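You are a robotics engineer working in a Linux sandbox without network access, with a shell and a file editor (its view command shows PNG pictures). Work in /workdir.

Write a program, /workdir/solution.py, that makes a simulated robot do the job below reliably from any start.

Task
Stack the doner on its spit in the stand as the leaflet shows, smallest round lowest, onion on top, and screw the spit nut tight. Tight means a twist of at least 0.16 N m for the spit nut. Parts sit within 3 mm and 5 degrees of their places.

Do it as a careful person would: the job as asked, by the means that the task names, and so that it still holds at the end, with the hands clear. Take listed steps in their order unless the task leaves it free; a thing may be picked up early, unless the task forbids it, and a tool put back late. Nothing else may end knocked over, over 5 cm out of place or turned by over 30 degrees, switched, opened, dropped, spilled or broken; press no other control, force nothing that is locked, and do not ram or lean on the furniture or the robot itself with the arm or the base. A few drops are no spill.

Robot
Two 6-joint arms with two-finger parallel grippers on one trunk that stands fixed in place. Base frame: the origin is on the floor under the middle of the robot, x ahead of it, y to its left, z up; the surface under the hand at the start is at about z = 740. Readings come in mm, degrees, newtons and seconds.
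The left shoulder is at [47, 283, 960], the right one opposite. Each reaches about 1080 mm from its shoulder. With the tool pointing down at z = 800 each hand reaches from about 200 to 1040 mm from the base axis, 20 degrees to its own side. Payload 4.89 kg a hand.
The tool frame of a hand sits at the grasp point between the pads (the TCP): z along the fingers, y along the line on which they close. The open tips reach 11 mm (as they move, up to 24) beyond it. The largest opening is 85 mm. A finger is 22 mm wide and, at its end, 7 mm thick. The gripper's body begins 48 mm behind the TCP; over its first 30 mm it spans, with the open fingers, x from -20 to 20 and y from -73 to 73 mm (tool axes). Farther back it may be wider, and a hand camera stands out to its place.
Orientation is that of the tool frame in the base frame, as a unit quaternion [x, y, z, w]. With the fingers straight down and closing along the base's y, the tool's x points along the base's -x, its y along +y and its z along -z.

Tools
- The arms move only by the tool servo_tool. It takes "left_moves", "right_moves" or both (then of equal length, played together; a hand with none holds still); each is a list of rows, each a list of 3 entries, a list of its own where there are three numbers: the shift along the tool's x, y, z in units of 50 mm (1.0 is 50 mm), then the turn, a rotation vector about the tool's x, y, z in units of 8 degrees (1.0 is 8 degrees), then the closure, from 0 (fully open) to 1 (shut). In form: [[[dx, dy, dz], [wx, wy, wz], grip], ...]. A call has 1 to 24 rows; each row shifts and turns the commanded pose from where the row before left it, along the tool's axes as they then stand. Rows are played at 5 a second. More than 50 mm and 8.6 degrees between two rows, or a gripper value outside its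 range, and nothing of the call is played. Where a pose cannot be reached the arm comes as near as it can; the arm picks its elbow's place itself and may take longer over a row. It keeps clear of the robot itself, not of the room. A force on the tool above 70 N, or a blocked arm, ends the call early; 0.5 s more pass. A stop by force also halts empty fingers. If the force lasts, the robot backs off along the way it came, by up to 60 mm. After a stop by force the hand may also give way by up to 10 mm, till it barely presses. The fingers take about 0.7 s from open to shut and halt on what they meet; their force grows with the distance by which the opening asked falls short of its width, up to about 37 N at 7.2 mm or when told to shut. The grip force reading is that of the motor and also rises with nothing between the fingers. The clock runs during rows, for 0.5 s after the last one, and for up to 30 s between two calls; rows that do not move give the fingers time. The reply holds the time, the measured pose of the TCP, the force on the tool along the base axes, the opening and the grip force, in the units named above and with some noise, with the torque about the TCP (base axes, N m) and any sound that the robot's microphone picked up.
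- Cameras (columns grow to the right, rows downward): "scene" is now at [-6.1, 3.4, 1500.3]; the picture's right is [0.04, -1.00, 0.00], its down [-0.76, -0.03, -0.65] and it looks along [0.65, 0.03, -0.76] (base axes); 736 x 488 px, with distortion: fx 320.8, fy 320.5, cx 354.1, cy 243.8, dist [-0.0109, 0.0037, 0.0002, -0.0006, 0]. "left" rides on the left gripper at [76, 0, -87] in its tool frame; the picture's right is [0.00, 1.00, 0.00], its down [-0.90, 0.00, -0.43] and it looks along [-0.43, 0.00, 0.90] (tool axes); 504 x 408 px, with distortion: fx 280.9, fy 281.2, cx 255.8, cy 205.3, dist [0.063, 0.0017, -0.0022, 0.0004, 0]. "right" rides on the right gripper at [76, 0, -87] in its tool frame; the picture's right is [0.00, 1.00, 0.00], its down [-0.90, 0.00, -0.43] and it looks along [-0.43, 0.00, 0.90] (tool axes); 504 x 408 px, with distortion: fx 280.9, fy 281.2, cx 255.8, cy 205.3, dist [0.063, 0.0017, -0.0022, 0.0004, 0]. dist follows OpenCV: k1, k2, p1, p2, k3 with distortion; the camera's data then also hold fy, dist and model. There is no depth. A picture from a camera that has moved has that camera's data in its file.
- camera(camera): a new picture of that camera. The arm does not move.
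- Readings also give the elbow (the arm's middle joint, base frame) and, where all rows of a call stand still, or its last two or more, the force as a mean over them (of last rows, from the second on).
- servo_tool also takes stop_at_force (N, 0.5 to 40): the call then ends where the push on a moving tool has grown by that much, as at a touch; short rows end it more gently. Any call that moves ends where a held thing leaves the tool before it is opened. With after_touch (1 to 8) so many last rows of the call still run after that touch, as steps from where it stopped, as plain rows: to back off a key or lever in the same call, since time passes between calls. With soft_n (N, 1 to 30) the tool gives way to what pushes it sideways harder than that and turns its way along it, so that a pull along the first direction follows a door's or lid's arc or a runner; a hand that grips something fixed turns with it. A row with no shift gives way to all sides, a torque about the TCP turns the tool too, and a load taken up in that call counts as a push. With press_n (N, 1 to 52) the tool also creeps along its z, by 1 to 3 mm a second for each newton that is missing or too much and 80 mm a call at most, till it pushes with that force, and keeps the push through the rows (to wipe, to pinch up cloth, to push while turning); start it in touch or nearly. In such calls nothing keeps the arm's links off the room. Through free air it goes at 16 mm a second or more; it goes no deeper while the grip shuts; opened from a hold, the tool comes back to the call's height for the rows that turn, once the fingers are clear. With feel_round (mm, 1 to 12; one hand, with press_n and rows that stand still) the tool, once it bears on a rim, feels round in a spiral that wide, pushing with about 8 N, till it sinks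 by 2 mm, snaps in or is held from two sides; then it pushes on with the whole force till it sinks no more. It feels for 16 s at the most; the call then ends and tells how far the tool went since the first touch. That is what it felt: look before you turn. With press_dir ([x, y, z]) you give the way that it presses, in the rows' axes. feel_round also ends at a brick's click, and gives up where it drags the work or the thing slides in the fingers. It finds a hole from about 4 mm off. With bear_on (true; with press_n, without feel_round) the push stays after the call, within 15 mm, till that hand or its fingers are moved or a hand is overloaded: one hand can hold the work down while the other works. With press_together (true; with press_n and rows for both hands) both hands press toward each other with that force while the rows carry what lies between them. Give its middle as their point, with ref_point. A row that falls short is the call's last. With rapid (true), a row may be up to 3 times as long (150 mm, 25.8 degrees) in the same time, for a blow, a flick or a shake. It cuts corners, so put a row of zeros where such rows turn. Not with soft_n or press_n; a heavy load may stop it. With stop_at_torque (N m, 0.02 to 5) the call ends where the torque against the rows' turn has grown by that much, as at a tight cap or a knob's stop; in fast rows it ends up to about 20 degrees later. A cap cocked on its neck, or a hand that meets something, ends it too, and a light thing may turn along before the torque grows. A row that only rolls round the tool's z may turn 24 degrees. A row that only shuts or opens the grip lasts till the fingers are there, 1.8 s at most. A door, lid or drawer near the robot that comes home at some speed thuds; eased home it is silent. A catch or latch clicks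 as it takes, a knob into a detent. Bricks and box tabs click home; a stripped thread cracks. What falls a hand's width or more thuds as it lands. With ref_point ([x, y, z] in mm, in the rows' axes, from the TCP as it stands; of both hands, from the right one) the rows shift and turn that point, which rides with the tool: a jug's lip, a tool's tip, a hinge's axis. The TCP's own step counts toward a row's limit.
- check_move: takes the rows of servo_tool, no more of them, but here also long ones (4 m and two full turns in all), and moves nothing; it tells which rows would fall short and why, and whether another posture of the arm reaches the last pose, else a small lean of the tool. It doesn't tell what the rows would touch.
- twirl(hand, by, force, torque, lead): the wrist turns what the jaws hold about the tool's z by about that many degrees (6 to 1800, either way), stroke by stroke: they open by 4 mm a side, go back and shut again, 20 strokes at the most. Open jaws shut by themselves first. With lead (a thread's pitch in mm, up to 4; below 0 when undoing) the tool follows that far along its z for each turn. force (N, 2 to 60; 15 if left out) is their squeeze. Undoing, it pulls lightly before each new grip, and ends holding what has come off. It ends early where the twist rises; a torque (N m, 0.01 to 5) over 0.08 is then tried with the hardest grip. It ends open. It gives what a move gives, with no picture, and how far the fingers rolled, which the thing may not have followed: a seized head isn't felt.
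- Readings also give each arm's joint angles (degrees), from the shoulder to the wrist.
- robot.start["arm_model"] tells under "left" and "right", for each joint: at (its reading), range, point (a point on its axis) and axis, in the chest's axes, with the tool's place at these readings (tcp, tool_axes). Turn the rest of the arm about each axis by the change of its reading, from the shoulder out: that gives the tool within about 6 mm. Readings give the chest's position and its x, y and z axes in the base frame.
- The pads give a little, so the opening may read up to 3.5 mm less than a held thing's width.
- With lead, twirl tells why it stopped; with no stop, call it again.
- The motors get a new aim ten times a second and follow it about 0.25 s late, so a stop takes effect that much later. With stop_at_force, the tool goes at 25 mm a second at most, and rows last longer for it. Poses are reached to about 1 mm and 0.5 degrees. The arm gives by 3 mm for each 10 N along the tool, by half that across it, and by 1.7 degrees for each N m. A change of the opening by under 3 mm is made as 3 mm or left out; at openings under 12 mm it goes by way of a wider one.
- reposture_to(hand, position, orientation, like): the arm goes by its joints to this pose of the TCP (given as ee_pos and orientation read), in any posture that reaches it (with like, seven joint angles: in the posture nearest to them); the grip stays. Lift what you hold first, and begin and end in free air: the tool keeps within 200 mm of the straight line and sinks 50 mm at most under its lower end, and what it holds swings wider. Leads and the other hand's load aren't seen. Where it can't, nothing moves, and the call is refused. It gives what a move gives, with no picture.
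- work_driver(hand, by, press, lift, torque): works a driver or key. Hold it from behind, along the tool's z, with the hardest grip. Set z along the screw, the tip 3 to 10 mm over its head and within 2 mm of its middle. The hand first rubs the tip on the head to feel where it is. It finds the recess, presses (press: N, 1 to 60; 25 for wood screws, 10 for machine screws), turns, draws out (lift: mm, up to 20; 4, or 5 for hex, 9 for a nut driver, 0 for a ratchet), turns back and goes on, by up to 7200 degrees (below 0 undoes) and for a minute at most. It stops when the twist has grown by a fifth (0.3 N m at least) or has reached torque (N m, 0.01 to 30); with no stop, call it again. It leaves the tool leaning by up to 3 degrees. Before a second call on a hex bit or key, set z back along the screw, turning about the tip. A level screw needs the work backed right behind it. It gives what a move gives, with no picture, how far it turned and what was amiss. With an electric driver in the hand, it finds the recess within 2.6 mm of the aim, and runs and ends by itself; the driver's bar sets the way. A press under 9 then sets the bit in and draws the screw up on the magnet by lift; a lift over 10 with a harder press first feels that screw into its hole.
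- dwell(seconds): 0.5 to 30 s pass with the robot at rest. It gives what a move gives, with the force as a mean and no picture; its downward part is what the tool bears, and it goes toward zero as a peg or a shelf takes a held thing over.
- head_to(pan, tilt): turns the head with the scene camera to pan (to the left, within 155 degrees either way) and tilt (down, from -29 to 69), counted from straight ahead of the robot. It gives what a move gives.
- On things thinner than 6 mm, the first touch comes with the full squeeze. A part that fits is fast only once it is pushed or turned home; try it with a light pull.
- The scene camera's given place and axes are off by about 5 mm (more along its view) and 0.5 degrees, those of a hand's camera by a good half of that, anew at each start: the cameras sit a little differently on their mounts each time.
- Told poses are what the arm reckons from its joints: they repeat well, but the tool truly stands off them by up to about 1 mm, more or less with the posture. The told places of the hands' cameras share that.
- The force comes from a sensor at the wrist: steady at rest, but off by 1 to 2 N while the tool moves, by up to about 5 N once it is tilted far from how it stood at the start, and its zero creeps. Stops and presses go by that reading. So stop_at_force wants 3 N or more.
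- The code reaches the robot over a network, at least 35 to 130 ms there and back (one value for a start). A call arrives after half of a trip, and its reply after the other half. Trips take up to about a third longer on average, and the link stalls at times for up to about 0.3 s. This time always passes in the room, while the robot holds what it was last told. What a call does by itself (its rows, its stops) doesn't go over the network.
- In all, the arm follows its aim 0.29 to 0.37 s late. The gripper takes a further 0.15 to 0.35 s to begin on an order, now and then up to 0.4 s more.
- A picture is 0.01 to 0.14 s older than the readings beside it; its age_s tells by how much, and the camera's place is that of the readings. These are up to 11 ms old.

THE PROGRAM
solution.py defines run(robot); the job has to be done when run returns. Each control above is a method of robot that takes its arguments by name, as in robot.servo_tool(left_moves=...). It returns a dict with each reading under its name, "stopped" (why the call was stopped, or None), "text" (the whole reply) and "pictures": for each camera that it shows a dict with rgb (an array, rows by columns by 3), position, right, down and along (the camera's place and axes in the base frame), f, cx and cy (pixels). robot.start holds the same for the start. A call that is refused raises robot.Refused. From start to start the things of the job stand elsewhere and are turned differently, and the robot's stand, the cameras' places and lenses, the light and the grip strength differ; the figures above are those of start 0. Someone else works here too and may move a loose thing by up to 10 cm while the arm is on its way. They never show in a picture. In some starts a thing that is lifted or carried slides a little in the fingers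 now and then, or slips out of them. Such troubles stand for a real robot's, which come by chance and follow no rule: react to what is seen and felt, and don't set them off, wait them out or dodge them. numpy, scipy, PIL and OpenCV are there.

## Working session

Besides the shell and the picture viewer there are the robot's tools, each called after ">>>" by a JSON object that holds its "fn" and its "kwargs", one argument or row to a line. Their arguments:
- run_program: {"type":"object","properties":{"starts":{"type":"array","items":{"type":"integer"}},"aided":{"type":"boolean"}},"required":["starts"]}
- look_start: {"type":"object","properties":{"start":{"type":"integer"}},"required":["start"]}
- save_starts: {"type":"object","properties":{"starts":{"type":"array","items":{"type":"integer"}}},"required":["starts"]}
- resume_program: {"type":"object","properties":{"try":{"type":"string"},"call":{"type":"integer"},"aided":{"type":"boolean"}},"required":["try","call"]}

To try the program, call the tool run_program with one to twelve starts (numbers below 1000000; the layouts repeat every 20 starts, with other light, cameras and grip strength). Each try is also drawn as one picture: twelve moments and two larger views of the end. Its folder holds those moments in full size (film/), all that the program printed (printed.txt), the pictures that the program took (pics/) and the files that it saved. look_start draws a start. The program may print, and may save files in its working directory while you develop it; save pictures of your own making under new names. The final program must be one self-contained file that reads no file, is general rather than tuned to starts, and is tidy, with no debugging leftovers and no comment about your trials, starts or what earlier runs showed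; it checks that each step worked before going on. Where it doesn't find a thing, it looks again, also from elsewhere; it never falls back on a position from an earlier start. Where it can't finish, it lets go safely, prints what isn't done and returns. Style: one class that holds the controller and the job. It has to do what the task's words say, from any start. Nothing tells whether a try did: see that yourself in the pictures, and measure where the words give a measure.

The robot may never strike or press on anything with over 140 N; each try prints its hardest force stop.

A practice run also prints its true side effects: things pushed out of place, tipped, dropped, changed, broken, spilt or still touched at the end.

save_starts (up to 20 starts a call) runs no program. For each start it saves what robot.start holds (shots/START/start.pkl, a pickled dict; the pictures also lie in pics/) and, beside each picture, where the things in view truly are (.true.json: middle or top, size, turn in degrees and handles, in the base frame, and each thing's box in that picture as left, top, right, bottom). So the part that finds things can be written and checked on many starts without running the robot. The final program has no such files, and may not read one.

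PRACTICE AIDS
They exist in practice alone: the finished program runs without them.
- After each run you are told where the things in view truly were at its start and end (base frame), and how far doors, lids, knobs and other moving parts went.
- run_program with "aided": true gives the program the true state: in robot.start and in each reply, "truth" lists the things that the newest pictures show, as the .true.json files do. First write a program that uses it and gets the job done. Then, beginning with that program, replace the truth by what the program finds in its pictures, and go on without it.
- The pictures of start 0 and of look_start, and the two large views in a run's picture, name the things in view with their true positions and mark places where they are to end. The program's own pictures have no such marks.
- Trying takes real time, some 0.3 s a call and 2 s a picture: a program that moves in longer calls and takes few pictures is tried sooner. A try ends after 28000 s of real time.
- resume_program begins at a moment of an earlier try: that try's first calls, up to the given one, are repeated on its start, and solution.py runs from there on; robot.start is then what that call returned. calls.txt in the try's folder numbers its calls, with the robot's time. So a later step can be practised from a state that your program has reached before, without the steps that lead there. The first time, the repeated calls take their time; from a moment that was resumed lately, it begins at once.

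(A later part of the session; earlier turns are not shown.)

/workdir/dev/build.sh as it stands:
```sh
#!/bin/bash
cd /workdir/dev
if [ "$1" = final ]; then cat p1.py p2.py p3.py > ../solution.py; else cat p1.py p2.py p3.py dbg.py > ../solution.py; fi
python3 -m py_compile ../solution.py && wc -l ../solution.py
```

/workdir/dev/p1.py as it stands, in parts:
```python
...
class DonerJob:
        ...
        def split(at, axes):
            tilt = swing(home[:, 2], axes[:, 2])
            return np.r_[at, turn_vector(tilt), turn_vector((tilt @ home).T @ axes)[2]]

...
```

>>> {"fn": "run_program", "kwargs": {
  "starts": [2136,2141,2150,2162,2174,2187,2199,2205,2213,2228,2237,2249]
}}

```text
start 2136: the program ran to its end; ended at 758 s after 395 calls; force stops 0; side effects: none; picture: runs/031_start2136/film.png
truly, at the start (base frame, mm): doner spit middle [463.0, -63.0, 768.0], turned 88.0 degrees; spit plate middle [620.0, 124.0, 795.0], turned -2.0 degrees; small lamb round middle [626.0, 247.0, 789.0], turned -2.0 degrees; small chicken round middle [599.0, -384.0, 795.0], turned -2.0 degrees; medium lamb round middle [604.0, -260.0, 801.0], turned -2.0 degrees; medium chicken round middle [628.0, 309.0, 807.0], turned -2.0 degrees; large lamb round middle [623.0, 186.0, 813.0], turned -2.0 degrees; large chicken round middle [602.0, -322.0, 819.0], turned -2.0 degrees; cored onion half middle [431.0, -298.0, 753.0], turned 36.0 degrees; spit nut middle [613.0, -172.0, 754.0], turned 138.0 degrees; leaflet middle [952.0, -144.0, 873.0], turned -85.0 degrees
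truly, at the end (base frame, mm): spit plate middle [642.0, -61.0, 806.0], turned -123.0 degrees; small lamb round middle [642.0, -62.0, 819.0], turned -126.0 degrees; small chicken round middle [643.0, -62.0, 841.0], turned -53.0 degrees; medium lamb round middle [644.0, -62.0, 863.0], turned -47.0 degrees; medium chicken round middle [643.0, -63.0, 885.0], turned -96.0 degrees; large lamb round middle [644.0, -61.0, 907.0], turned -69.0 degrees; large chicken round middle [642.0, -62.0, 929.0], turned -10.0 degrees; cored onion half middle [643.0, -62.0, 953.0], turned -76.0 degrees; spit nut middle [643.0, -62.0, 982.0], turned -170.0 degrees
the nut took a twist of 0.22 N m
the doner is stacked and the nut is tight

start 2141: the program ran to its end; ended at 820 s after 420 calls; force stops 0; side effects: none; picture: runs/031_start2141/film.png
truly, at the start (base frame, mm): doner spit middle [578.0, -8.0, 768.0], turned 97.0 degrees; spit plate middle [704.0, 201.0, 795.0], turned 7.0 degrees; small lamb round middle [690.0, 324.0, 789.0], turned 7.0 degrees; small chicken round middle [764.0, -304.0, 795.0], turned 7.0 degrees; medium lamb round middle [749.0, -180.0, 801.0], turned 7.0 degrees; medium chicken round middle [683.0, 386.0, 807.0], turned 7.0 degrees; large lamb round middle [697.0, 263.0, 813.0], turned 7.0 degrees; large chicken round middle [756.0, -242.0, 819.0], turned 7.0 degrees; cored onion half middle [699.0, -384.0, 753.0], turned -84.0 degrees; spit nut middle [627.0, -271.0, 754.0], turned 100.0 degrees
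truly, at the end (base frame, mm): spit plate middle [755.0, 22.0, 806.0], turned -109.0 degrees; small lamb round middle [755.0, 21.0, 819.0], turned -116.0 degrees; small chicken round middle [754.0, 22.0, 841.0], turned -34.0 degrees; medium lamb round middle [756.0, 22.0, 863.0], turned -34.0 degrees; medium chicken round middle [755.0, 21.0, 885.0], turned -79.0 degrees; large lamb round middle [754.0, 22.0, 907.0], turned -59.0 degrees; large chicken round middle [755.0, 22.0, 929.0], turned -1.0 degrees; cored onion half middle [756.0, 22.0, 953.0], turned 161.0 degrees; spit nut middle [756.0, 22.0, 982.0], turned -90.0 degrees
the medium chicken round slipped out of the fingers
the nut took a twist of 0.27 N m
the doner is stacked and the nut is tight

start 2150: the program ran to its end; ended at 772 s after 406 calls; force stops 0; side effects: none; picture: runs/031_start2150/film.png
truly, at the start (base frame, mm): doner spit middle [495.0, -183.0, 768.0], turned 87.0 degrees; spit plate middle [655.0, 2.0, 795.0], turned -3.0 degrees; small lamb round middle [662.0, 126.0, 789.0], turned -3.0 degrees; small chicken round middle [627.0, -505.0, 795.0], turned -3.0 degrees; medium lamb round middle [634.0, -382.0, 801.0], turned -3.0 degrees; medium chicken round middle [666.0, 187.0, 807.0], turned -3.0 degrees; large lamb round middle [659.0, 64.0, 813.0], turned -3.0 degrees; large chicken round middle [631.0, -444.0, 819.0], turned -3.0 degrees; cored onion half middle [462.0, -593.0, 753.0], turned -139.0 degrees; spit nut middle [785.0, -526.0, 754.0], turned 105.0 degrees; leaflet middle [859.0, -57.0, 873.0], turned -90.0 degrees
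truly, at the end (base frame, mm): spit plate middle [675.0, -184.0, 806.0], turned -106.0 degrees; small lamb round middle [675.0, -183.0, 819.0], turned -108.0 degrees; small chicken round middle [674.0, -185.0, 841.0], turned -32.0 degrees; medium lamb round middle [674.0, -185.0, 863.0], turned -34.0 degrees; medium chicken round middle [674.0, -183.0, 885.0], turned -80.0 degrees; large lamb round middle [673.0, -183.0, 907.0], turned -69.0 degrees; large chicken round middle [675.0, -183.0, 929.0], turned -11.0 degrees; cored onion half middle [676.0, -184.0, 953.0], turned 154.0 degrees; spit nut middle [675.0, -184.0, 982.0], turned -128.0 degrees
the nut took a twist of 0.23 N m
the doner is stacked and the nut is tight

start 2162: the program ran to its end; ended at 803 s after 418 calls; force stops 0; side effects: none; picture: runs/031_start2162/film.png
truly, at the start (base frame, mm): doner spit middle [522.0, -100.0, 768.0], turned 96.0 degrees; spit plate middle [652.0, 107.0, 795.0], turned 6.0 degrees; small lamb round middle [639.0, 230.0, 789.0], turned 6.0 degrees; small chicken round middle [704.0, -398.0, 795.0], turned 6.0 degrees; medium lamb round middle [691.0, -275.0, 801.0], turned 6.0 degrees; medium chicken round middle [633.0, 292.0, 807.0], turned 6.0 degrees; large lamb round middle [645.0, 169.0, 813.0], turned 6.0 degrees; large chicken round middle [698.0, -337.0, 819.0], turned 6.0 degrees; cored onion half middle [691.0, -472.0, 753.0], turned 89.0 degrees; spit nut middle [563.0, -318.0, 754.0], turned 164.0 degrees
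truly, at the end (base frame, mm): spit plate middle [701.0, -72.0, 806.0], turned -97.0 degrees; small lamb round middle [701.0, -72.0, 819.0], turned -99.0 degrees; small chicken round middle [701.0, -74.0, 841.0], turned -21.0 degrees; medium lamb round middle [700.0, -74.0, 863.0], turned -23.0 degrees; medium chicken round middle [700.0, -73.0, 885.0], turned -74.0 degrees; large lamb round middle [700.0, -73.0, 907.0], turned -63.0 degrees; large chicken round middle [699.0, -73.0, 929.0], turned -4.0 degrees; cored onion half middle [700.0, -74.0, 953.0], turned -16.0 degrees; spit nut middle [700.0, -73.0, 982.0], turned -31.0 degrees
the onion slipped out of the fingers
the nut took a twist of 0.22 N m
the doner is stacked and the nut is tight

start 2174: the program ran to its end; ended at 825 s after 437 calls; force stops 1, the hardest at 70 N; side effects: none; picture: runs/031_start2174/film.png
truly, at the start (base frame, mm): doner spit middle [584.0, -205.0, 768.0], turned 85.0 degrees; spit plate middle [749.0, -24.0, 795.0], turned -5.0 degrees; small lamb round middle [758.0, 99.0, 789.0], turned -5.0 degrees; small chicken round middle [708.0, -531.0, 795.0], turned -5.0 degrees; medium lamb round middle [718.0, -407.0, 801.0], turned -5.0 degrees; medium chicken round middle [763.0, 161.0, 807.0], turned -5.0 degrees; large lamb round middle [753.0, 37.0, 813.0], turned -5.0 degrees; large chicken round middle [713.0, -469.0, 819.0], turned -5.0 degrees; cored onion half middle [731.0, -337.0, 753.0], turned 103.0 degrees; spit nut middle [870.0, -282.0, 754.0], turned 167.0 degrees
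truly, at the end (base frame, mm): spit plate middle [764.0, -210.0, 806.0], turned -109.0 degrees; small lamb round middle [765.0, -210.0, 819.0], turned -114.0 degrees; small chicken round middle [764.0, -209.0, 841.0], turned -44.0 degrees; medium lamb round middle [766.0, -210.0, 863.0], turned -59.0 degrees; medium chicken round middle [766.0, -211.0, 885.0], turned -113.0 degrees; large lamb round middle [766.0, -211.0, 907.0], turned -70.0 degrees; large chicken round middle [764.0, -212.0, 929.0], turned -16.0 degrees; cored onion half middle [765.0, -211.0, 953.0], turned 132.0 degrees; spit nut middle [764.0, -210.0, 982.0], turned -100.0 degrees
the large chicken round slipped out of the fingers
the nut took a twist of 0.25 N m
the doner is stacked and the nut is tight

start 2187: the program ran to its end; ended at 803 s after 408 calls; force stops 0; side effects: none; picture: runs/031_start2187/film.png
truly, at the start (base frame, mm): doner spit middle [583.0, 55.0, 768.0], turned 93.0 degrees; spit plate middle [723.0, 255.0, 795.0], turned 3.0 degrees; small lamb round middle [717.0, 379.0, 789.0], turned 3.0 degrees; small chicken round middle [749.0, -252.0, 795.0], turned 3.0 degrees; medium lamb round middle [743.0, -128.0, 801.0], turned 3.0 degrees; medium chicken round middle [714.0, 441.0, 807.0], turned 3.0 degrees; large lamb round middle [720.0, 317.0, 813.0], turned 3.0 degrees; large chicken round middle [746.0, -190.0, 819.0], turned 3.0 degrees; cored onion half middle [548.0, -116.0, 753.0], turned -168.0 degrees; spit nut middle [764.0, -321.0, 754.0], turned -87.0 degrees
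truly, at the end (base frame, mm): spit plate middle [762.0, 73.0, 806.0], turned -101.0 degrees; small lamb round middle [762.0, 73.0, 819.0], turned -103.0 degrees; small chicken round middle [762.0, 73.0, 841.0], turned -64.0 degrees; medium lamb round middle [762.0, 72.0, 863.0], turned -27.0 degrees; medium chicken round middle [762.0, 73.0, 885.0], turned -75.0 degrees; large lamb round middle [761.0, 73.0, 907.0], turned -63.0 degrees; large chicken round middle [762.0, 73.0, 929.0], turned -5.0 degrees; cored onion half middle [762.0, 73.0, 953.0], turned -106.0 degrees; spit nut middle [762.0, 73.0, 982.0], turned -17.0 degrees
the nut is not where it was
the nut took a twist of 0.25 N m
the doner is stacked and the nut is tight

start 2199: the program ran to its end; ended at 825 s after 430 calls; force stops 0; side effects: none; picture: runs/031_start2199/film.png
truly, at the start (base frame, mm): doner spit middle [478.0, 27.0, 768.0], turned 89.0 degrees; spit plate middle [633.0, 216.0, 795.0], turned -1.0 degrees; small lamb round middle [636.0, 340.0, 789.0], turned -1.0 degrees; small chicken round middle [620.0, -292.0, 795.0], turned -1.0 degrees; medium lamb round middle [623.0, -168.0, 801.0], turned -1.0 degrees; medium chicken round middle [638.0, 402.0, 807.0], turned -1.0 degrees; large lamb round middle [634.0, 278.0, 813.0], turned -1.0 degrees; large chicken round middle [622.0, -230.0, 819.0], turned -1.0 degrees; cored onion half middle [472.0, -163.0, 753.0], turned 46.0 degrees; spit nut middle [560.0, 16.0, 754.0], turned -85.0 degrees
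truly, at the end (base frame, mm): spit plate middle [657.0, 32.0, 806.0], turned -105.0 degrees; small lamb round middle [659.0, 32.0, 819.0], turned -107.0 degrees; small chicken round middle [659.0, 32.0, 841.0], turned -67.0 degrees; medium lamb round middle [659.0, 31.0, 863.0], turned -32.0 degrees; medium chicken round middle [659.0, 31.0, 885.0], turned -77.0 degrees; large lamb round middle [656.0, 32.0, 907.0], turned -60.0 degrees; large chicken round middle [658.0, 32.0, 929.0], turned -9.0 degrees; cored onion half middle [658.0, 33.0, 953.0], turned 176.0 degrees; spit nut middle [658.0, 32.0, 982.0], turned 54.0 degrees
the nut took a twist of 0.24 N m
the doner is stacked and the nut is tight

start 2205: the program ran to its end; ended at 733 s after 387 calls; force stops 0; side effects: none; picture: runs/031_start2205/film.png
truly, at the start (base frame, mm): doner spit middle [587.0, -7.0, 768.0], turned 90.0 degrees; spit plate middle [736.0, 187.0, 795.0], turned 0.0 degrees; small lamb round middle [736.0, 311.0, 789.0], turned 0.0 degrees; small chicken round middle [739.0, -321.0, 795.0], turned 0.0 degrees; medium lamb round middle [738.0, -197.0, 801.0], turned 0.0 degrees; medium chicken round middle [735.0, 373.0, 807.0], turned 0.0 degrees; large lamb round middle [736.0, 249.0, 813.0], turned 0.0 degrees; large chicken round middle [738.0, -259.0, 819.0], turned 0.0 degrees; cored onion half middle [688.0, -402.0, 753.0], turned 71.0 degrees; spit nut middle [896.0, -342.0, 754.0], turned -98.0 degrees
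truly, at the end (base frame, mm): spit plate middle [767.0, 3.0, 806.0], turned -104.0 degrees; small lamb round middle [767.0, 3.0, 819.0], turned -110.0 degrees; small chicken round middle [767.0, 2.0, 841.0], turned -28.0 degrees; medium lamb round middle [766.0, 2.0, 863.0], turned -30.0 degrees; medium chicken round middle [767.0, 3.0, 885.0], turned -82.0 degrees; large lamb round middle [766.0, 3.0, 907.0], turned -65.0 degrees; large chicken round middle [765.0, 3.0, 929.0], turned -14.0 degrees; cored onion half middle [768.0, 3.0, 953.0], turned -115.0 degrees; spit nut middle [767.0, 3.0, 982.0], turned 23.0 degrees
the nut took a twist of 0.24 N m
the doner is stacked and the nut is tight

start 2213: the program ran to its end; ended at 825 s after 418 calls; force stops 0; side effects: none; picture: runs/031_start2213/film.png
truly, at the start (base frame, mm): doner spit middle [464.0, -19.0, 768.0], turned 97.0 degrees; spit plate middle [590.0, 190.0, 795.0], turned 7.0 degrees; small lamb round middle [576.0, 313.0, 789.0], turned 7.0 degrees; small chicken round middle [651.0, -314.0, 795.0], turned 7.0 degrees; medium lamb round middle [636.0, -191.0, 801.0], turned 7.0 degrees; medium chicken round middle [568.0, 375.0, 807.0], turned 7.0 degrees; large lamb round middle [583.0, 252.0, 813.0], turned 7.0 degrees; large chicken round middle [643.0, -253.0, 819.0], turned 7.0 degrees; cored onion half middle [468.0, -217.0, 753.0], turned 57.0 degrees; spit nut middle [630.0, -390.0, 754.0], turned -76.0 degrees; leaflet middle [871.0, 87.0, 873.0], turned -90.0 degrees
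truly, at the end (base frame, mm): spit plate middle [641.0, 11.0, 806.0], turned -95.0 degrees; small lamb round middle [643.0, 11.0, 819.0], turned -100.0 degrees; small chicken round middle [641.0, 11.0, 841.0], turned -59.0 degrees; medium lamb round middle [641.0, 10.0, 863.0], turned -23.0 degrees; medium chicken round middle [641.0, 11.0, 885.0], turned -73.0 degrees; large lamb round middle [642.0, 11.0, 907.0], turned -60.0 degrees; large chicken round middle [641.0, 11.0, 929.0], turned 18.0 degrees; cored onion half middle [642.0, 12.0, 953.0], turned -171.0 degrees; spit nut middle [642.0, 11.0, 982.0], turned 116.0 degrees
the large chicken round slipped out of the fingers
the nut took a twist of 0.22 N m
the doner is stacked and the nut is tight

start 2228: the program ran to its end; ended at 745 s after 409 calls; force stops 1, the hardest at 70 N; side effects: none; picture: runs/031_start2228/film.png
truly, at the start (base frame, mm): doner spit middle [458.0, -23.0, 768.0], turned 91.0 degrees; spit plate middle [605.0, 172.0, 795.0], turned 1.0 degrees; small lamb round middle [604.0, 296.0, 789.0], turned 1.0 degrees; small chicken round middle [611.0, -336.0, 795.0], turned 1.0 degrees; medium lamb round middle [610.0, -212.0, 801.0], turned 1.0 degrees; medium chicken round middle [603.0, 358.0, 807.0], turned 1.0 degrees; large lamb round middle [605.0, 234.0, 813.0], turned 1.0 degrees; large chicken round middle [611.0, -274.0, 819.0], turned 1.0 degrees; cored onion half middle [780.0, -36.0, 753.0], turned -129.0 degrees; spit nut middle [452.0, -186.0, 754.0], turned -93.0 degrees; leaflet middle [967.0, -67.0, 873.0], turned -82.0 degrees
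truly, at the end (base frame, mm): spit plate middle [637.0, -13.0, 806.0], turned -103.0 degrees; small lamb round middle [639.0, -13.0, 819.0], turned -107.0 degrees; small chicken round middle [638.0, -13.0, 841.0], turned -36.0 degrees; medium lamb round middle [637.0, -13.0, 863.0], turned -29.0 degrees; medium chicken round middle [638.0, -13.0, 885.0], turned -78.0 degrees; large lamb round middle [638.0, -13.0, 907.0], turned -67.0 degrees; large chicken round middle [638.0, -13.0, 929.0], turned -8.0 degrees; cored onion half middle [637.0, -13.0, 953.0], turned 8.0 degrees; spit nut middle [638.0, -12.0, 982.0], turned 88.0 degrees
the nut took a twist of 0.23 N m
the doner is stacked and the nut is tight

start 2237: the program ran to its end; ended at 778 s after 419 calls; force stops 0; side effects: none; picture: runs/031_start2237/film.png
truly, at the start (base frame, mm): doner spit middle [641.0, -67.0, 768.0], turned 95.0 degrees; spit plate middle [773.0, 138.0, 795.0], turned 5.0 degrees; small lamb round middle [762.0, 262.0, 789.0], turned 5.0 degrees; small chicken round middle [818.0, -368.0, 795.0], turned 5.0 degrees; medium lamb round middle [807.0, -244.0, 801.0], turned 5.0 degrees; medium chicken round middle [757.0, 324.0, 807.0], turned 5.0 degrees; large lamb round middle [768.0, 200.0, 813.0], turned 5.0 degrees; large chicken round middle [813.0, -306.0, 819.0], turned 5.0 degrees; cored onion half middle [731.0, -157.0, 753.0], turned -135.0 degrees; spit nut middle [623.0, -369.0, 754.0], turned 155.0 degrees
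truly, at the end (base frame, mm): spit plate middle [819.0, -43.0, 806.0], turned -99.0 degrees; small lamb round middle [820.0, -43.0, 819.0], turned -101.0 degrees; small chicken round middle [819.0, -43.0, 841.0], turned -64.0 degrees; medium lamb round middle [819.0, -43.0, 863.0], turned -26.0 degrees; medium chicken round middle [820.0, -43.0, 885.0], turned -75.0 degrees; large lamb round middle [820.0, -42.0, 907.0], turned -61.0 degrees; large chicken round middle [818.0, -43.0, 929.0], turned -2.0 degrees; cored onion half middle [820.0, -43.0, 953.0], turned -169.0 degrees; spit nut middle [820.0, -42.0, 982.0], turned -75.0 degrees
the nut took a twist of 0.23 N m
the doner is stacked and the nut is tight

start 2249: the program ran to its end; ended at 829 s after 426 calls; force stops 0; side effects: none; picture: runs/031_start2249/film.png
truly, at the start (base frame, mm): doner spit middle [575.0, 63.0, 768.0], turned 95.0 degrees; spit plate middle [709.0, 267.0, 795.0], turned 5.0 degrees; small lamb round middle [699.0, 391.0, 789.0], turned 5.0 degrees; small chicken round middle [750.0, -239.0, 795.0], turned 5.0 degrees; medium lamb round middle [740.0, -116.0, 801.0], turned 5.0 degrees; medium chicken round middle [694.0, 452.0, 807.0], turned 5.0 degrees; large lamb round middle [704.0, 329.0, 813.0], turned 5.0 degrees; large chicken round middle [745.0, -177.0, 819.0], turned 5.0 degrees; cored onion half middle [678.0, -39.0, 753.0], turned 21.0 degrees; spit nut middle [647.0, -281.0, 754.0], turned 159.0 degrees
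truly, at the end (base frame, mm): spit plate middle [754.0, 86.0, 806.0], turned -100.0 degrees; small lamb round middle [754.0, 85.0, 819.0], turned -102.0 degrees; small chicken round middle [755.0, 85.0, 841.0], turned -62.0 degrees; medium lamb round middle [755.0, 85.0, 863.0], turned -26.0 degrees; medium chicken round middle [755.0, 85.0, 885.0], turned -83.0 degrees; large lamb round middle [755.0, 85.0, 907.0], turned -66.0 degrees; large chicken round middle [754.0, 85.0, 929.0], turned 1.0 degrees; cored onion half middle [754.0, 86.0, 953.0], turned -29.0 degrees; spit nut middle [754.0, 86.0, 982.0], turned -14.0 degrees
the right hand did not get hold of the nut
the nut took a twist of 0.22 N m
the doner is stacked and the nut is tight
```

```bash
cd /workdir; for s in 2174 2228 2205; do grep -v -E "s (servo_tool|camera|reposture_to)$" runs/031_start$s/calls.txt | head -5; python3 - <<E
import numpy as np
L=[l.split() for l in open('/workdir/runs/031_start$s/calls.txt') if l[0].isdigit()]
t=[float(l[1]) for l in L]; d=np.diff([0]+t)
f=lambda a,b:' '.join((f"[{L[i][0]}]" if i%10==0 else '')+('c' if L[i][3]=='camera' else 'R' if L[i][3][0]=='r' else f"{d[i]:.1f}") for i in range(a,b))
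print($s,f(84,103)); print(f(len(L)-115,len(L)))
E
done
```

```text
2174 2.6 1.2 0.9 1.4 2.4 4.8 [91]1.1 c c 1.1 7.3 1.0 1.2 2.0 1.2 c [101]c 2.6 3.4
c 2.1 4.9 c 5.1 c 2.6 c [331]3.8 c 4.3 c 7.4 9.1 c 0.9 2.9 2.0 [341]0.9 1.2 1.7 2.3 R 2.8 2.9 1.1 c c [351]1.1 1.4 1.5 1.0 c c 0.9 2.5 4.1 1.5 [361]2.3 1.0 2.0 0.9 4.8 1.1 1.2 3.3 1.0 2.0 [371]0.9 5.2 1.1 1.2 3.3 1.0 2.0 0.9 3.6 1.1 [381]1.2 3.3 1.0 1.8 0.9 4.0 1.1 1.2 3.3 1.0 [391]1.9 0.8 4.8 1.1 1.4 3.3 1.0 2.1 0.8 4.5 [401]1.0 1.3 3.2 1.0 2.1 0.8 4.5 1.0 1.3 3.2 [411]1.0 2.1 0.8 2.9 1.0 0.8 1.1 0.8 1.1 0.8 [421]1.1 0.8 1.1 0.8 1.1 0.8 1.0 1.3 0.8 0.9 [431]1.6 2.9 c c 2.5 2.7 3.0
2228 2.6 1.3 0.9 1.5 2.2 4.2 [91]1.1 c c 1.2 7.3 0.9 1.3 2.1 1.0 c [101]c 1.8 3.5
2.3 5.1 2.9 1.0 c c [301]1.2 1.5 1.2 1.1 c c 1.0 2.4 4.1 1.6 [311]2.3 1.0 2.1 0.9 4.9 1.1 1.2 3.4 1.1 1.9 [321]0.8 3.3 1.1 1.3 3.2 1.1 2.1 0.9 4.9 1.0 [331]1.3 3.3 1.0 2.0 0.8 3.3 1.1 1.2 3.3 1.1 [341]2.1 0.9 4.0 1.1 1.5 3.2 1.1 1.3 0.9 4.0 [351]1.1 1.5 3.3 1.0 2.1 0.9 3.3 1.0 1.5 3.3 [361]1.1 1.9 0.8 1.0 1.1 0.9 1.1 0.8 1.1 0.9 [371]1.0 0.9 1.1 0.9 1.0 1.0 1.1 0.9 1.0 0.9 [381]1.1 0.8 1.1 0.9 1.1 0.8 1.1 0.9 1.0 0.9 [391]1.1 0.9 1.0 0.9 1.1 0.9 1.0 0.9 1.1 1.2 [401]0.9 0.9 1.6 2.9 c c 2.7 2.6 3.1
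2205 2.6 1.3 0.9 1.5 2.4 4.0 [91]1.1 c c 1.2 7.4 1.0 1.5 2.1 1.1 c [101]c 1.8 3.5
c 1.0 2.5 4.0 c 4.2 c 3.1 [281]c 4.3 c 4.3 c 3.2 c 5.0 8.9 c [291]0.9 3.0 2.0 0.9 1.3 1.7 2.3 3.7 2.9 1.1 [301]c c 1.3 1.4 1.3 1.1 c c 1.0 2.5 [311]4.2 1.6 2.3 1.1 2.2 0.9 3.7 1.1 1.3 3.3 [321]1.1 1.9 0.9 3.8 1.1 1.5 3.3 1.1 1.9 1.0 [331]5.3 1.1 1.3 3.3 1.1 1.5 0.9 4.9 1.1 1.3 [341]3.3 1.1 2.0 0.9 4.6 1.1 1.5 3.3 1.1 2.2 [351]0.9 4.5 1.1 1.3 3.3 1.3 2.4 0.9 4.5 1.1 [361]1.3 3.3 1.1 2.0 0.9 2.1 1.1 0.9 1.1 0.9 [371]1.1 0.9 1.2 0.9 1.1 0.9 1.1 1.3 0.9 0.9 [381]1.8 2.9 c c 2.6 2.7 3.1
```

```bash
cd /workdir; grep -aho "stopped in row [0-9]* ([a-z ]*): .\{0,50\}" runs/0[12]*/printed.txt | sed 's/stopped in row [0-9]* ([a-z ]*): //' | sort | uniq -c | sort -rn | head; grep -a -E "stopped" runs/0[12]*/printed.txt | grep -a -v -E "changed by|left the tool|torque" | cut -c1-260 | head -8; sed -n 1,3p runs/031_start2228/calls.txt; ls runs/031_start2228
```

```text
    423 the force on the tool changed by as much as was as
     32 the held thing left the tool; the commanded pose i
     30 the torque grew by the amount asked; the commanded
      4 the force on the tool passed its limit at 97 N (th
      4 the force on the tool passed its limit at 91 N (th
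      4 the force on the tool passed its limit at 89 N (th
      4 the force on the tool passed its limit at 192 N (t
      4 the force on the tool passed its limit at 136 N (t
      2 the force on the tool changed 
      1 the force on the tool passed its limit at 70 N (th
runs/012_start10/printed.txt:    raise RuntimeError(f"the {hand} hand did not get to its goal: {self.now['stopped'] or 'out of reach'}")
runs/012_start11/printed.txt:    raise RuntimeError(f"the {hand} hand did not get to its goal: {self.now['stopped'] or 'out of reach'}")
runs/012_start17/printed.txt:    raise RuntimeError(f"the {hand} hand did not get to its goal: {self.now['stopped'] or 'out of reach'}")
runs/014_start3/printed.txt:    raise RuntimeError(f"the {hand} hand did not get to its goal: {self.now['stopped'] or 'out of reach'}")
runs/015_start9/printed.txt:    raise RuntimeError(f"the {hand} hand did not get to its goal: {self.now['stopped'] or 'out of reach'}")
runs/017_start9/printed.txt:down [528.   422.85 761.88] 59.14054177728683 85.3 [526.5, 423.9, 780.4] F [2.3, 0.3, 0.3] w 69.6 0.1 stopped in row 1 (left hand): the force on the tool changed 
runs/017_start9/printed.txt:down [544.97 245.96 748.6 ] 41.817090981808484 111.2 [545.5, 245.6, 765.7] F [1.9, 0.4, 0.2] w 51.6 0.2 stopped in row 1 (left hand): the force on the tool changed 
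runs/018_start9/printed.txt:    raise RuntimeError(f"the {hand} hand did not get to its goal: {self.now['stopped'] or 'out of reach'}")
1 0.1 s camera
2 2.3 s servo_tool
3 3.8 s servo_tool
calls.txt
film
film.png
pics
printed.txt
solution.py
```

```bash
cd /workdir; grep -a -B5 -A4 "limit at 70 N" runs/0*/printed.txt | cut -c1-250 | head -30; cat > solution.py <<'E'
def run(robot):
    s = robot.start
    print(s["stopped"], s["right_ee_pos"], s["right_contact_force"], s["right_wrist_torque"], s["right_width"], s["right_joint angles"][6])
E
```

```text
runs/023_start47/printed.txt-[ 587.8   830]  POSE large lamb round [75, 76, 77, 78, 79] m0.94 [-92.  85.  17.] lean 174 err [ 1.54  0.58 -1.49] tilt 174
runs/023_start47/printed.txt-[ 604.3   845]    left descend [647.5, 190.8, 800.0] F [1.7, 0.5, -0.2] T [-0.09, 0.22, -0.06] w 69.1 0.0 
runs/023_start47/printed.txt-[ 604.3   845]  fit pick_loose large lamb round [80] 0.97 [665.08 152.76 756.51] by [0.54 0.19 0.  ] axis [ 0.1  -0.03 -0.99] err [-0.92 -0.24 -1.49] tilt 174
runs/023_start47/printed.txt-[ 604.3   845]  TAKE left large lamb round pick_loose gap 26 lean 42 w 56.1 False
runs/023_start47/printed.txt-[ 606.5   848]    left take [647.8, 189.7, 780.3] F [1.4, 0.1, 0.0] T [-0.02, 0.16, -0.08] w 69.1 0.1 
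runs/023_start47/printed.txt:[ 608.1   850]    left take [648.4, 191.2, 781.8] F [1.8, -0.2, 0.6] T [0.11, 0.22, -0.16] w 54.0 30.3 stopped in row 1 (left hand): the force on the tool passed its limit at 70 N (the readings are from after the 
runs/023_start47/printed.txt-[ 609.8   853]  TOOK 54.5 25.8
runs/023_start47/printed.txt-[ 611.1   855]    left shift [648.1, 189.8, 793.9] F [1.7, 0.1, -3.8] T [0.05, 0.29, -0.11] w 54.5 25.4 
runs/023_start47/printed.txt-[ 612.4   857]    left shift [643.3, 195.3, 794.7] F [3.7, 1.1, -3.0] T [0.04, 0.27, -0.05] w 54.5 24.3 stopped in row 1 (left hand): the force on the tool changed by as much as was asked; the commanded pose now li
runs/023_start47/printed.txt-[ 614.2   860]    left shift [641.0, 195.4, 813.8] F [1.5, -0.1, -3.6] T [0.08, 0.26, -0.11] w 53.3 25.2 
```

>>> {"fn": "resume_program", "kwargs": {
  "try": "031_start2228",
  "call": 364
}}

```text
start 2228: the program ran to its end; ended at 699 s after 0 calls; force stops 0; side effects: dn nut is still touched; picture: runs/032_start2228/film.png
truly, at the start (base frame, mm): doner spit middle [458.0, -23.0, 768.0], turned 91.0 degrees; spit plate middle [605.0, 172.0, 795.0], turned 1.0 degrees; small lamb round middle [604.0, 296.0, 789.0], turned 1.0 degrees; small chicken round middle [611.0, -336.0, 795.0], turned 1.0 degrees; medium lamb round middle [610.0, -212.0, 801.0], turned 1.0 degrees; medium chicken round middle [603.0, 358.0, 807.0], turned 1.0 degrees; large lamb round middle [605.0, 234.0, 813.0], turned 1.0 degrees; large chicken round middle [611.0, -274.0, 819.0], turned 1.0 degrees; cored onion half middle [780.0, -36.0, 753.0], turned -129.0 degrees; spit nut middle [452.0, -186.0, 754.0], turned -93.0 degrees; leaflet middle [967.0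, -67.0, 873.0], turned -82.0 degrees
truly, at the end (base frame, mm): doner spit middle [637.0, -12.0, 865.0], turned -2.0 degrees; spit plate middle [638.0, -13.0, 806.0], turned -102.0 degrees; small lamb round middle [638.0, -13.0, 819.0], turned -107.0 degrees; small chicken round middle [638.0, -13.0, 840.0], turned -28.0 degrees; medium lamb round middle [639.0, -12.0, 862.0], turned -28.0 degrees; medium chicken round middle [636.0, -12.0, 884.0], turned -79.0 degrees; large lamb round middle [637.0, -11.0, 906.0], turned -66.0 degrees; large chicken round middle [636.0, -12.0, 928.0], turned -5.0 degrees; cored onion half middle [638.0, -12.0, 952.0], turned 7.0 degrees; spit nut middle [637.0, -12.0, 983.0], turned 133.0 degrees; leaflet middle [967.0, -67.0, 873.0], turned -82.0 degrees
stopped in row 3 (right hand): the torque grew by the amount asked; the commanded pose is now the measured one [636.9, -11.9, 1003.7] [0.0, -0.6, 0.2] [0.1, -0.01, -0.03] 40.8 -154.1
```

```bash
cd /workdir/dev; ./build.sh final; cmp ../solution.py ../runs/031_start2228/solution.py && echo same; cp ../solution.py solution_031.py; for i in 1 2 3; do cp p$i.py p$i.bak31; done
```

```text
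1494 ../solution.py
same
```

```bash
cd /workdir/dev; cat > light.py <<'E'


import sys
class Light(DonerJob):
    def play(self, hand, rows, **options):
        t = self.now["time_s"]
        try:
            return super().play(hand, rows, **options)
        finally:
            n = self.now
            who = "<".join(sys._getframe(i).f_code.co_name for i in range(1, 4))
            line = " ".join(map(str, (f"[{n['time_s']:6.1f} +{n['time_s'] - t:.1f}]", hand, who, n[hand + "_ee_pos"], "F", n[hand + "_contact_force"], "Tz", n[hand + "_wrist_torque"][2], "w", n[hand + "_width"], "j", n[hand + "_joint angles"][6], (n["stopped"] or "")[:90])))
            open("log.txt", "a").write(line + "\n")
            if "limit" in (n["stopped"] or ""):
                print(line)


def run(robot):
    Light(robot).run()
E
cat solution_031.py light.py > ../solution.py
```

```text
(no output)
```

>>> {"fn": "run_program", "kwargs": {
  "starts": [2174,2228,2249,119],
  "aided": true
}}

```text
start 2174: the program ran to its end; ended at 821 s after 436 calls; force stops 0; side effects: none; picture: runs/033_start2174/film.png
truly, at the start (base frame, mm): doner spit middle [584.0, -205.0, 768.0], turned 85.0 degrees; spit plate middle [749.0, -24.0, 795.0], turned -5.0 degrees; small lamb round middle [758.0, 99.0, 789.0], turned -5.0 degrees; small chicken round middle [708.0, -531.0, 795.0], turned -5.0 degrees; medium lamb round middle [718.0, -407.0, 801.0], turned -5.0 degrees; medium chicken round middle [763.0, 161.0, 807.0], turned -5.0 degrees; large lamb round middle [753.0, 37.0, 813.0], turned -5.0 degrees; large chicken round middle [713.0, -469.0, 819.0], turned -5.0 degrees; cored onion half middle [731.0, -337.0, 753.0], turned 103.0 degrees; spit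 nut middle [870.0, -282.0, 754.0], turned 167.0 degrees
truly, at the end (base frame, mm): spit plate middle [763.0, -210.0, 806.0], turned -107.0 degrees; small lamb round middle [764.0, -210.0, 819.0], turned -110.0 degrees; small chicken round middle [763.0, -211.0, 841.0], turned -33.0 degrees; medium lamb round middle [762.0, -210.0, 863.0], turned -36.0 degrees; medium chicken round middle [763.0, -210.0, 885.0], turned -89.0 degrees; large lamb round middle [763.0, -210.0, 907.0], turned -92.0 degrees; large chicken round middle [762.0, -210.0, 929.0], turned -14.0 degrees; cored onion half middle [764.0, -210.0, 953.0], turned 140.0 degrees; spit nut middle [764.0, -210.0, 982.0], turned -102.0 degrees
the large lamb round slipped out of the fingers
the nut took a twist of 0.24 N m
the doner is stacked and the nut is tight

start 2228: the program ran to its end; ended at 751 s after 411 calls; force stops 0; side effects: none; picture: runs/033_start2228/film.png
truly, at the start (base frame, mm): doner spit middle [458.0, -23.0, 768.0], turned 91.0 degrees; spit plate middle [605.0, 172.0, 795.0], turned 1.0 degrees; small lamb round middle [604.0, 296.0, 789.0], turned 1.0 degrees; small chicken round middle [611.0, -336.0, 795.0], turned 1.0 degrees; medium lamb round middle [610.0, -212.0, 801.0], turned 1.0 degrees; medium chicken round middle [603.0, 358.0, 807.0], turned 1.0 degrees; large lamb round middle [605.0, 234.0, 813.0], turned 1.0 degrees; large chicken round middle [611.0, -274.0, 819.0], turned 1.0 degrees; cored onion half middle [780.0, -36.0, 753.0], turned -129.0 degrees; spit nut middle [452.0, -186.0, 754.0], turned -93.0 degrees; leaflet middle [967.0, -67.0, 873.0], turned -82.0 degrees
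truly, at the end (base frame, mm): spit plate middle [637.0, -12.0, 806.0], turned -102.0 degrees; small lamb round middle [639.0, -11.0, 819.0], turned -99.0 degrees; small chicken round middle [637.0, -13.0, 841.0], turned -66.0 degrees; medium lamb round middle [637.0, -13.0, 863.0], turned -30.0 degrees; medium chicken round middle [637.0, -12.0, 885.0], turned -77.0 degrees; large lamb round middle [637.0, -12.0, 907.0], turned -65.0 degrees; large chicken round middle [637.0, -12.0, 929.0], turned -7.0 degrees; cored onion half middle [638.0, -12.0, 953.0], turned 3.0 degrees; spit nut middle [638.0, -12.0, 982.0], turned 85.0 degrees
the nut took a twist of 0.26 N m
the doner is stacked and the nut is tight

start 2249: the program ran to its end; ended at 814 s after 416 calls; force stops 0; side effects: none; picture: runs/033_start2249/film.png
truly, at the start (base frame, mm): doner spit middle [575.0, 63.0, 768.0], turned 95.0 degrees; spit plate middle [709.0, 267.0, 795.0], turned 5.0 degrees; small lamb round middle [699.0, 391.0, 789.0], turned 5.0 degrees; small chicken round middle [750.0, -239.0, 795.0], turned 5.0 degrees; medium lamb round middle [740.0, -116.0, 801.0], turned 5.0 degrees; medium chicken round middle [694.0, 452.0, 807.0], turned 5.0 degrees; large lamb round middle [704.0, 329.0, 813.0], turned 5.0 degrees; large chicken round middle [745.0, -177.0, 819.0], turned 5.0 degrees; cored onion half middle [678.0, -39.0, 753.0], turned 21.0 degrees; spit nut middle [647.0, -281.0, 754.0], turned 159.0 degrees
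truly, at the end (base frame, mm): spit plate middle [754.0, 86.0, 806.0], turned -100.0 degrees; small lamb round middle [754.0, 86.0, 819.0], turned -102.0 degrees; small chicken round middle [754.0, 86.0, 841.0], turned -64.0 degrees; medium lamb round middle [754.0, 85.0, 863.0], turned -25.0 degrees; medium chicken round middle [753.0, 86.0, 885.0], turned -79.0 degrees; large lamb round middle [753.0, 87.0, 907.0], turned -62.0 degrees; large chicken round middle [754.0, 87.0, 929.0], turned -3.0 degrees; cored onion half middle [754.0, 85.0, 953.0], turned -102.0 degrees; spit nut middle [754.0, 86.0, 982.0], turned -103.0 degrees
the onion slipped out of the fingers
the nut took a twist of 0.25 N m
the doner is stacked and the nut is tight

start 119: the program ran to its end; ended at 799 s after 418 calls; force stops 0; side effects: none; picture: runs/033_start119/film.png
truly, at the start (base frame, mm): doner spit middle [478.0, 27.0, 768.0], turned 89.0 degrees; spit plate middle [633.0, 216.0, 795.0], turned -1.0 degrees; small lamb round middle [636.0, 340.0, 789.0], turned -1.0 degrees; small chicken round middle [620.0, -292.0, 795.0], turned -1.0 degrees; medium lamb round middle [623.0, -168.0, 801.0], turned -1.0 degrees; medium chicken round middle [638.0, 402.0, 807.0], turned -1.0 degrees; large lamb round middle [634.0, 278.0, 813.0], turned -1.0 degrees; large chicken round middle [622.0, -230.0, 819.0], turned -1.0 degrees; cored onion half middle [472.0, -163.0, 753.0], turned 46.0 degrees; spit nut middle [560.0, 16.0, 754.0], turned -85.0 degrees
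truly, at the end (base frame, mm): spit plate middle [657.0, 31.0, 806.0], turned -105.0 degrees; small lamb round middle [658.0, 33.0, 819.0], turned -104.0 degrees; small chicken round middle [657.0, 32.0, 841.0], turned -36.0 degrees; medium lamb round middle [657.0, 31.0, 863.0], turned -33.0 degrees; medium chicken round middle [657.0, 31.0, 885.0], turned -81.0 degrees; large lamb round middle [656.0, 32.0, 907.0], turned -68.0 degrees; large chicken round middle [657.0, 32.0, 929.0], turned -8.0 degrees; cored onion half middle [658.0, 32.0, 953.0], turned -81.0 degrees; spit nut middle [658.0, 32.0, 982.0], turned 38.0 degrees
the small lamb round slipped out of the fingers
the nut took a twist of 0.26 N m
the doner is stacked and the nut is tight
```

```bash
cd /workdir; cp dev/solution_031.py solution.py; for s in 2174 2228 2249 119; do echo $s; grep -E " spin<screw_nut|limit" runs/033_start$s/log.txt | sed 's/<install//; s/stopped in //; s/; the comm.*//; s/the torque grew.*/TQ/' | cut -c1-170; done
```

```text
2174
2228
2249
119
```

```bash
cd /workdir; ls runs/033_start2228; tail -75 runs/033_start2228/log.txt | grep -v "^.*spin<tighten" | sed 's/stopped in //; s/; the comm.*//; s/the torque grew.*/TQ/; s/right //' | cut -c1-150 | head -60
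```

```text
calls.txt
film
film.png
log.txt
pics
printed.txt
solution.py
[ 640.7 +0.9] play<rest<grip [637.6, -11.9, 1002.1] F [0.1, -0.1, -0.2] Tz -0.02 w 41.1 j -160.0 
[ 646.0 +5.3] play<spin<screw_nut [637.6, -11.7, 1000.8] F [0.1, 0.4, 0.0] Tz 0.03 w 41.1 j 140.1 
[ 647.0 +1.0] play<rest<twist [637.6, -11.8, 1000.8] F [0.1, -0.3, 0.0] Tz 0.01 w 41.1 j 140.3 
[ 648.3 +1.3] play<rest<grip [637.6, -11.8, 1000.8] F [0.3, 0.2, 0.1] Tz 0.0 w 60.4 j 140.3 
[ 651.6 +3.3] play<spin<wind [637.7, -11.7, 1001.0] F [0.0, -0.7, -0.3] Tz 0.0 w 60.4 j -160.3 
[ 652.6 +1.0] play<rest<twist [637.7, -11.7, 1001.1] F [-0.1, -0.8, -0.2] Tz 0.0 w 60.4 j -160.1 
[ 654.7 +2.1] play<rest<grip [637.7, -11.7, 1001.2] F [0.2, -0.8, 2.4] Tz -0.01 w 41.1 j -160.1 
[ 655.6 +0.9] play<rest<grip [637.7, -11.7, 1001.2] F [0.1, -0.9, 2.4] Tz 0.0 w 41.1 j -160.1 
[ 660.1 +4.5] play<spin<screw_nut [637.3, -11.9, 1000.0] F [0.4, 0.0, 2.6] Tz 0.04 w 40.8 j 140.1 
[ 661.2 +1.1] play<rest<twist [637.3, -11.9, 1000.0] F [0.0, 0.1, 2.4] Tz 0.02 w 40.8 j 140.2 
[ 662.4 +1.2] play<rest<grip [637.3, -12.0, 999.1] F [-0.5, 0.6, 0.3] Tz 0.0 w 60.0 j 140.2 
[ 665.7 +3.3] play<spin<wind [637.4, -12.0, 999.3] F [-0.2, -0.3, -0.8] Tz -0.02 w 60.0 j -160.6 
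[ 666.8 +1.1] play<rest<twist [637.5, -12.0, 999.4] F [-0.1, -0.4, -0.8] Tz -0.03 w 60.0 j -160.4 
[ 669.0 +2.2] play<rest<grip [637.5, -11.9, 999.5] F [-0.2, -0.1, -0.6] Tz -0.02 w 40.8 j -160.4 
[ 669.8 +0.8] play<rest<grip [637.5, -11.9, 999.5] F [0.0, 0.0, -0.6] Tz -0.02 w 40.8 j -160.4 
[ 674.7 +4.9] play<spin<screw_nut [637.5, -11.9, 998.3] F [0.6, 0.9, 0.1] Tz 0.02 w 40.8 j 139.8 
[ 675.8 +1.1] play<rest<twist [637.5, -11.9, 998.3] F [0.6, 1.0, -0.1] Tz 0.0 w 40.8 j 139.8 
[ 677.0 +1.2] play<rest<grip [637.5, -11.9, 998.3] F [0.6, 0.9, 0.2] Tz -0.01 w 60.0 j 139.8 
[ 680.3 +3.3] play<spin<wind [637.5, -12.0, 998.3] F [-0.2, 0.4, 0.6] Tz 0.0 w 60.0 j -160.0 
[ 681.4 +1.1] play<rest<twist [637.5, -12.0, 998.3] F [-0.2, 0.2, 0.7] Tz 0.0 w 60.0 j -159.8 
[ 683.5 +2.1] play<rest<grip [637.5, -12.0, 998.4] F [-0.2, 0.3, 0.6] Tz 0.01 w 40.8 j -159.8 
[ 684.4 +0.9] play<rest<grip [637.5, -12.0, 998.4] F [-0.2, 0.3, 0.6] Tz 0.01 w 40.8 j -159.8 
[ 687.6 +3.2] play<spin<screw_nut [637.5, -11.8, 997.3] F [0.2, -0.6, 0.2] Tz 0.03 w 40.8 j 139.8 
[ 688.7 +1.1] play<rest<twist [637.6, -11.8, 997.3] F [0.4, -0.8, 0.3] Tz 0.0 w 40.8 j 139.9 
[ 690.2 +1.5] play<rest<grip [637.6, -11.8, 997.3] F [0.2, -0.7, 0.2] Tz -0.01 w 60.0 j 139.9 
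[ 693.6 +3.4] play<spin<wind [637.5, -11.8, 997.3] F [-0.3, 0.4, -0.6] Tz -0.02 w 60.0 j -159.9 
[ 694.6 +1.0] play<rest<twist [637.5, -11.8, 997.3] F [-0.2, 0.2, -0.6] Tz -0.02 w 60.0 j -159.8 
[ 696.7 +2.1] play<rest<grip [637.5, -11.8, 997.4] F [-0.2, 0.3, -0.3] Tz -0.02 w 40.8 j -159.8 
[ 697.6 +0.9] play<rest<grip [637.5, -11.8, 997.4] F [-0.3, 0.2, -0.3] Tz -0.02 w 40.8 j -159.8 
[ 698.5 +0.9] play<spin<screw_nut [637.5, -11.8, 997.4] F [0.0, -0.6, 0.2] Tz -0.03 w 40.8 j -157.2 row 2 (right hand): TQ
[ 699.6 +1.1] play<rest<twist [637.5, -11.8, 997.4] F [-0.2, -0.7, -0.1] Tz 0.0 w 40.8 j -157.4 
[ 701.5 +1.0] play<rest<twist [637.5, -11.8, 997.4] F [0.2, -0.3, 0.5] Tz -0.01 w 40.8 j -154.4 
[ 703.5 +1.1] play<rest<twist [637.6, -11.8, 997.3] F [0.1, 0.6, -0.7] Tz 0.01 w 40.8 j -151.4 
[ 705.4 +1.0] play<rest<twist [637.6, -11.8, 997.4] F [-0.4, -0.3, -0.4] Tz 0.02 w 40.8 j -148.3 
[ 707.4 +1.1] play<rest<twist [637.6, -11.8, 997.4] F [0.0, -1.0, 0.0] Tz 0.02 w 40.8 j -145.6 
[ 709.3 +1.1] play<rest<twist [637.6, -11.8, 997.4] F [0.3, 0.5, 0.0] Tz 0.03 w 40.8 j -142.5 
[ 711.3 +1.1] play<rest<twist [637.6, -11.8, 997.4] F [0.2, 0.9, 0.0] Tz 0.02 w 40.8 j -139.7 
[ 713.2 +1.1] play<rest<twist [637.6, -11.8, 997.4] F [-0.2, -0.1, 0.6] Tz 0.03 w 40.8 j -136.5 
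[ 715.1 +1.0] play<rest<twist [637.6, -11.8, 997.4] F [-0.1, 0.4, -0.2] Tz 0.02 w 40.8 j -133.5 
[ 717.1 +1.1] play<rest<twist [637.6, -11.8, 997.4] F [0.2, -0.4, -1.2] Tz 0.05 w 40.8 j -130.4 
[ 719.0 +1.0] play<rest<twist [637.6, -11.8, 997.3] F [-0.2, 0.2, -0.4] Tz 0.03 w 40.8 j -127.4 
[ 721.0 +1.1] play<rest<twist [637.6, -11.8, 997.3] F [-0.2, 0.4, -0.7] Tz 0.06 w 40.8 j -124.4 
[ 722.9 +1.0] play<rest<twist [637.6, -11.8, 997.3] F [-0.3, -0.1, 0.1] Tz 0.02 w 40.8 j -121.5 
[ 724.9 +1.1] play<rest<twist [637.6, -11.8, 997.3] F [-0.6, -0.4, -0.5] Tz 0.12 w 40.8 j -118.5 
[ 726.8 +1.1] play<rest<twist [637.6, -11.8, 997.3] F [-0.5, 0.2, 0.2] Tz 0.15 w 40.8 j -115.6 
[ 728.8 +1.1] play<rest<twist [637.6, -11.8, 997.3] F [0.2, -0.5, -0.2] Tz 0.15 w 40.8 j -112.9 
[ 730.7 +1.0] play<rest<twist [637.6, -11.8, 997.3] F [-0.1, -0.3, -0.9] Tz 0.19 w 40.8 j -109.7 
[ 732.7 +1.1] play<rest<twist [637.6, -11.8, 997.3] F [-0.5, -0.5, 0.0] Tz 0.24 w 40.8 j -106.9 
[ 734.6 +1.1] play<rest<twist [637.6, -11.8, 997.2] F [-0.3, -0.1, 0.2] Tz 0.27 w 40.8 j -104.0 
[ 735.9 +1.3] play<rest<grip [637.6, -11.8, 997.2] F [-0.3, 0.2, 0.1] Tz 0.0 w 60.0 j -103.5 
[ 736.8 +0.9] play<rest<grip [637.6, -11.8, 997.2] F [-0.4, -0.1, 0.2] Tz 0.0 w 60.0 j -103.5 
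[ 737.7 +0.9] play<move<shift [637.5, -12.0, 1028.7] F [0.2, 0.3, -0.4] Tz -0.02 w 60.0 j -103.5 
[ 739.4 +1.7] play<spin<wind [637.5, -12.1, 1028.8] F [0.0, -0.5, -1.1] Tz -0.02 w 60.0 j 0.3 
[ 742.2 +2.8] left play<move<travel [563.6, 112.1, 1095.1] F [-0.3, 0.5, 0.2] Tz -0.03 w 32.5 j -31.5 
[ 745.1 +2.9] left play<move<park [462.3, 366.2, 1060.0] F [1.1, 0.3, -1.1] Tz -0.04 w 32.5 j -13.8 
[ 747.8 +2.7] play<move<shift [637.3, -11.9, 1079.1] F [0.2, 0.1, -0.3] Tz -0.02 w 60.0 j 0.1 
[ 750.7 +2.9] play<move<park [471.9, -393.3, 1059.9] F [0.4, 0.2, -0.3] Tz -0.02 w 60.0 j -16.2 
```

```bash
cd /workdir; python3 - <<'E'
import numpy as np,re
def load(r):
    L=[l.split() for l in open(f'/workdir/runs/{r}/calls.txt') if l[0].isdigit()]
    t=np.array([float(l[1]) for l in L]); return t,np.diff(np.r_[0,t]),[l[3] for l in L]
import difflib
for s in (2228,2174):
    t,d,k=load(f'031_start{s}'); T,D,K=load(f'033_start{s}')
    log={float(re.match(r'\[\s*([\d.]+)',l)[1]):l for l in open(f'runs/033_start{s}/log.txt')}
    name=lambda j:log[min(log,key=lambda x:abs(x-T[j]))][14:].split(' F ')[0]
    i=j=0; print(s)
    while i<len(k) and j<len(K):
        if k[i]!=K[j]:
            print(' diverge',i+1,j+1,name(j)); print('  ',d[i-8:i+6].round(1),'\n  ',D[j-8:j+6].round(1))
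            while i<len(k) and k[i]!='camera': i+=1
            while j<len(K) and K[j]!='camera': j+=1
            if s==2174: break
            continue
        if abs(d[i]-D[j])>.45 and 'screw_nut' not in name(j): print('  ',i+1,round(d[i],1),round(D[j],1),name(j))
        i+=1;j+=1
E
```

```text
2228
   153 1.5 2.0 right play<rest<grip [563.2, -212.0, 822.0]
   250 8.2 7.6 right play<move<descend [748.2, -44.0, 1039.6]
   268 1.7 1.1 right play<move<shift [635.1, -7.2, 998.5]
   348 1.3 2.2 right play<rest<grip [637.5, -11.9, 999.5]
   403 1.6 0.9 right play<rest<grip [637.6, -11.8, 997.2]
   404 2.9 0.9 right play<move<shift [637.5, -12.0, 1028.7]
 diverge 405 405 right play<spin<wind [637.5, -12.1, 1028.8]
   [1.  0.9 1.1 1.2 0.9 0.9 1.6 2.9 0.1 0.  2.7 2.6 3.1] 
   [1.  0.9 1.1 0.8 1.1 1.3 0.9 0.9 1.7 2.8 0.1 0.  2.8 2.7]
2174
   2 2.2 3.0 right play<move<park [557.5, -585.6, 1060.4]
   20 4.0 3.1 left play<move<park [627.0, 184.8, 1060.0]
   43 2.0 2.7 right play<move<park [563.8, -575.6, 1060.1]
   45 4.9 5.7 right play<move<travel [620.6, -174.1, 968.0]
   55 13.4 12.8  right play<move<descend [579.3, -241.4, 1040.0]
   73 2.3 1.3 right play<rest<grip [754.9, -209.4, 870.5]
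   90 4.8 4.0 left play<move<place_disc [731.3, -179.1, 1023.3]
   102 2.6 1.7 left play<move<put_on [676.1, -123.6, 1040.6]
   112 5.0 4.1 left play<move<place_disc [733.7, -181.6, 1032.8]
   126 2.8 3.7 right play<move<descend [603.7, -524.0, 1039.8]
   127 9.5 10.4  right play<move<descend [604.5, -524.0, 823.9]
   179 2.9 2.0 left play<move<pick_from_slot [716.7, 163.9, 1040.2]
   201 2.1 1.2 left play<move<pick_from_slot [713.4, 40.5, 966.3]
   202 4.0 2.7 left play<move<shift [677.8, 42.9, 1002.1]
   203 1.1 2.5 left play<move<park [626.4, 181.9, 1060.1]
 diverge 204 204 right play<move<park [563.3, -575.9, 1058.8]
   [0.8 2.6 2.1 0.8 1.4 2.1 4.  1.1 0.  0.1 1.1 4.4 1.4 1.2] 
   [0.9 2.6 2.  0.9 1.4 1.2 2.7 2.5 2.4 0.1 5.3 5.7 0.  3.7]
```

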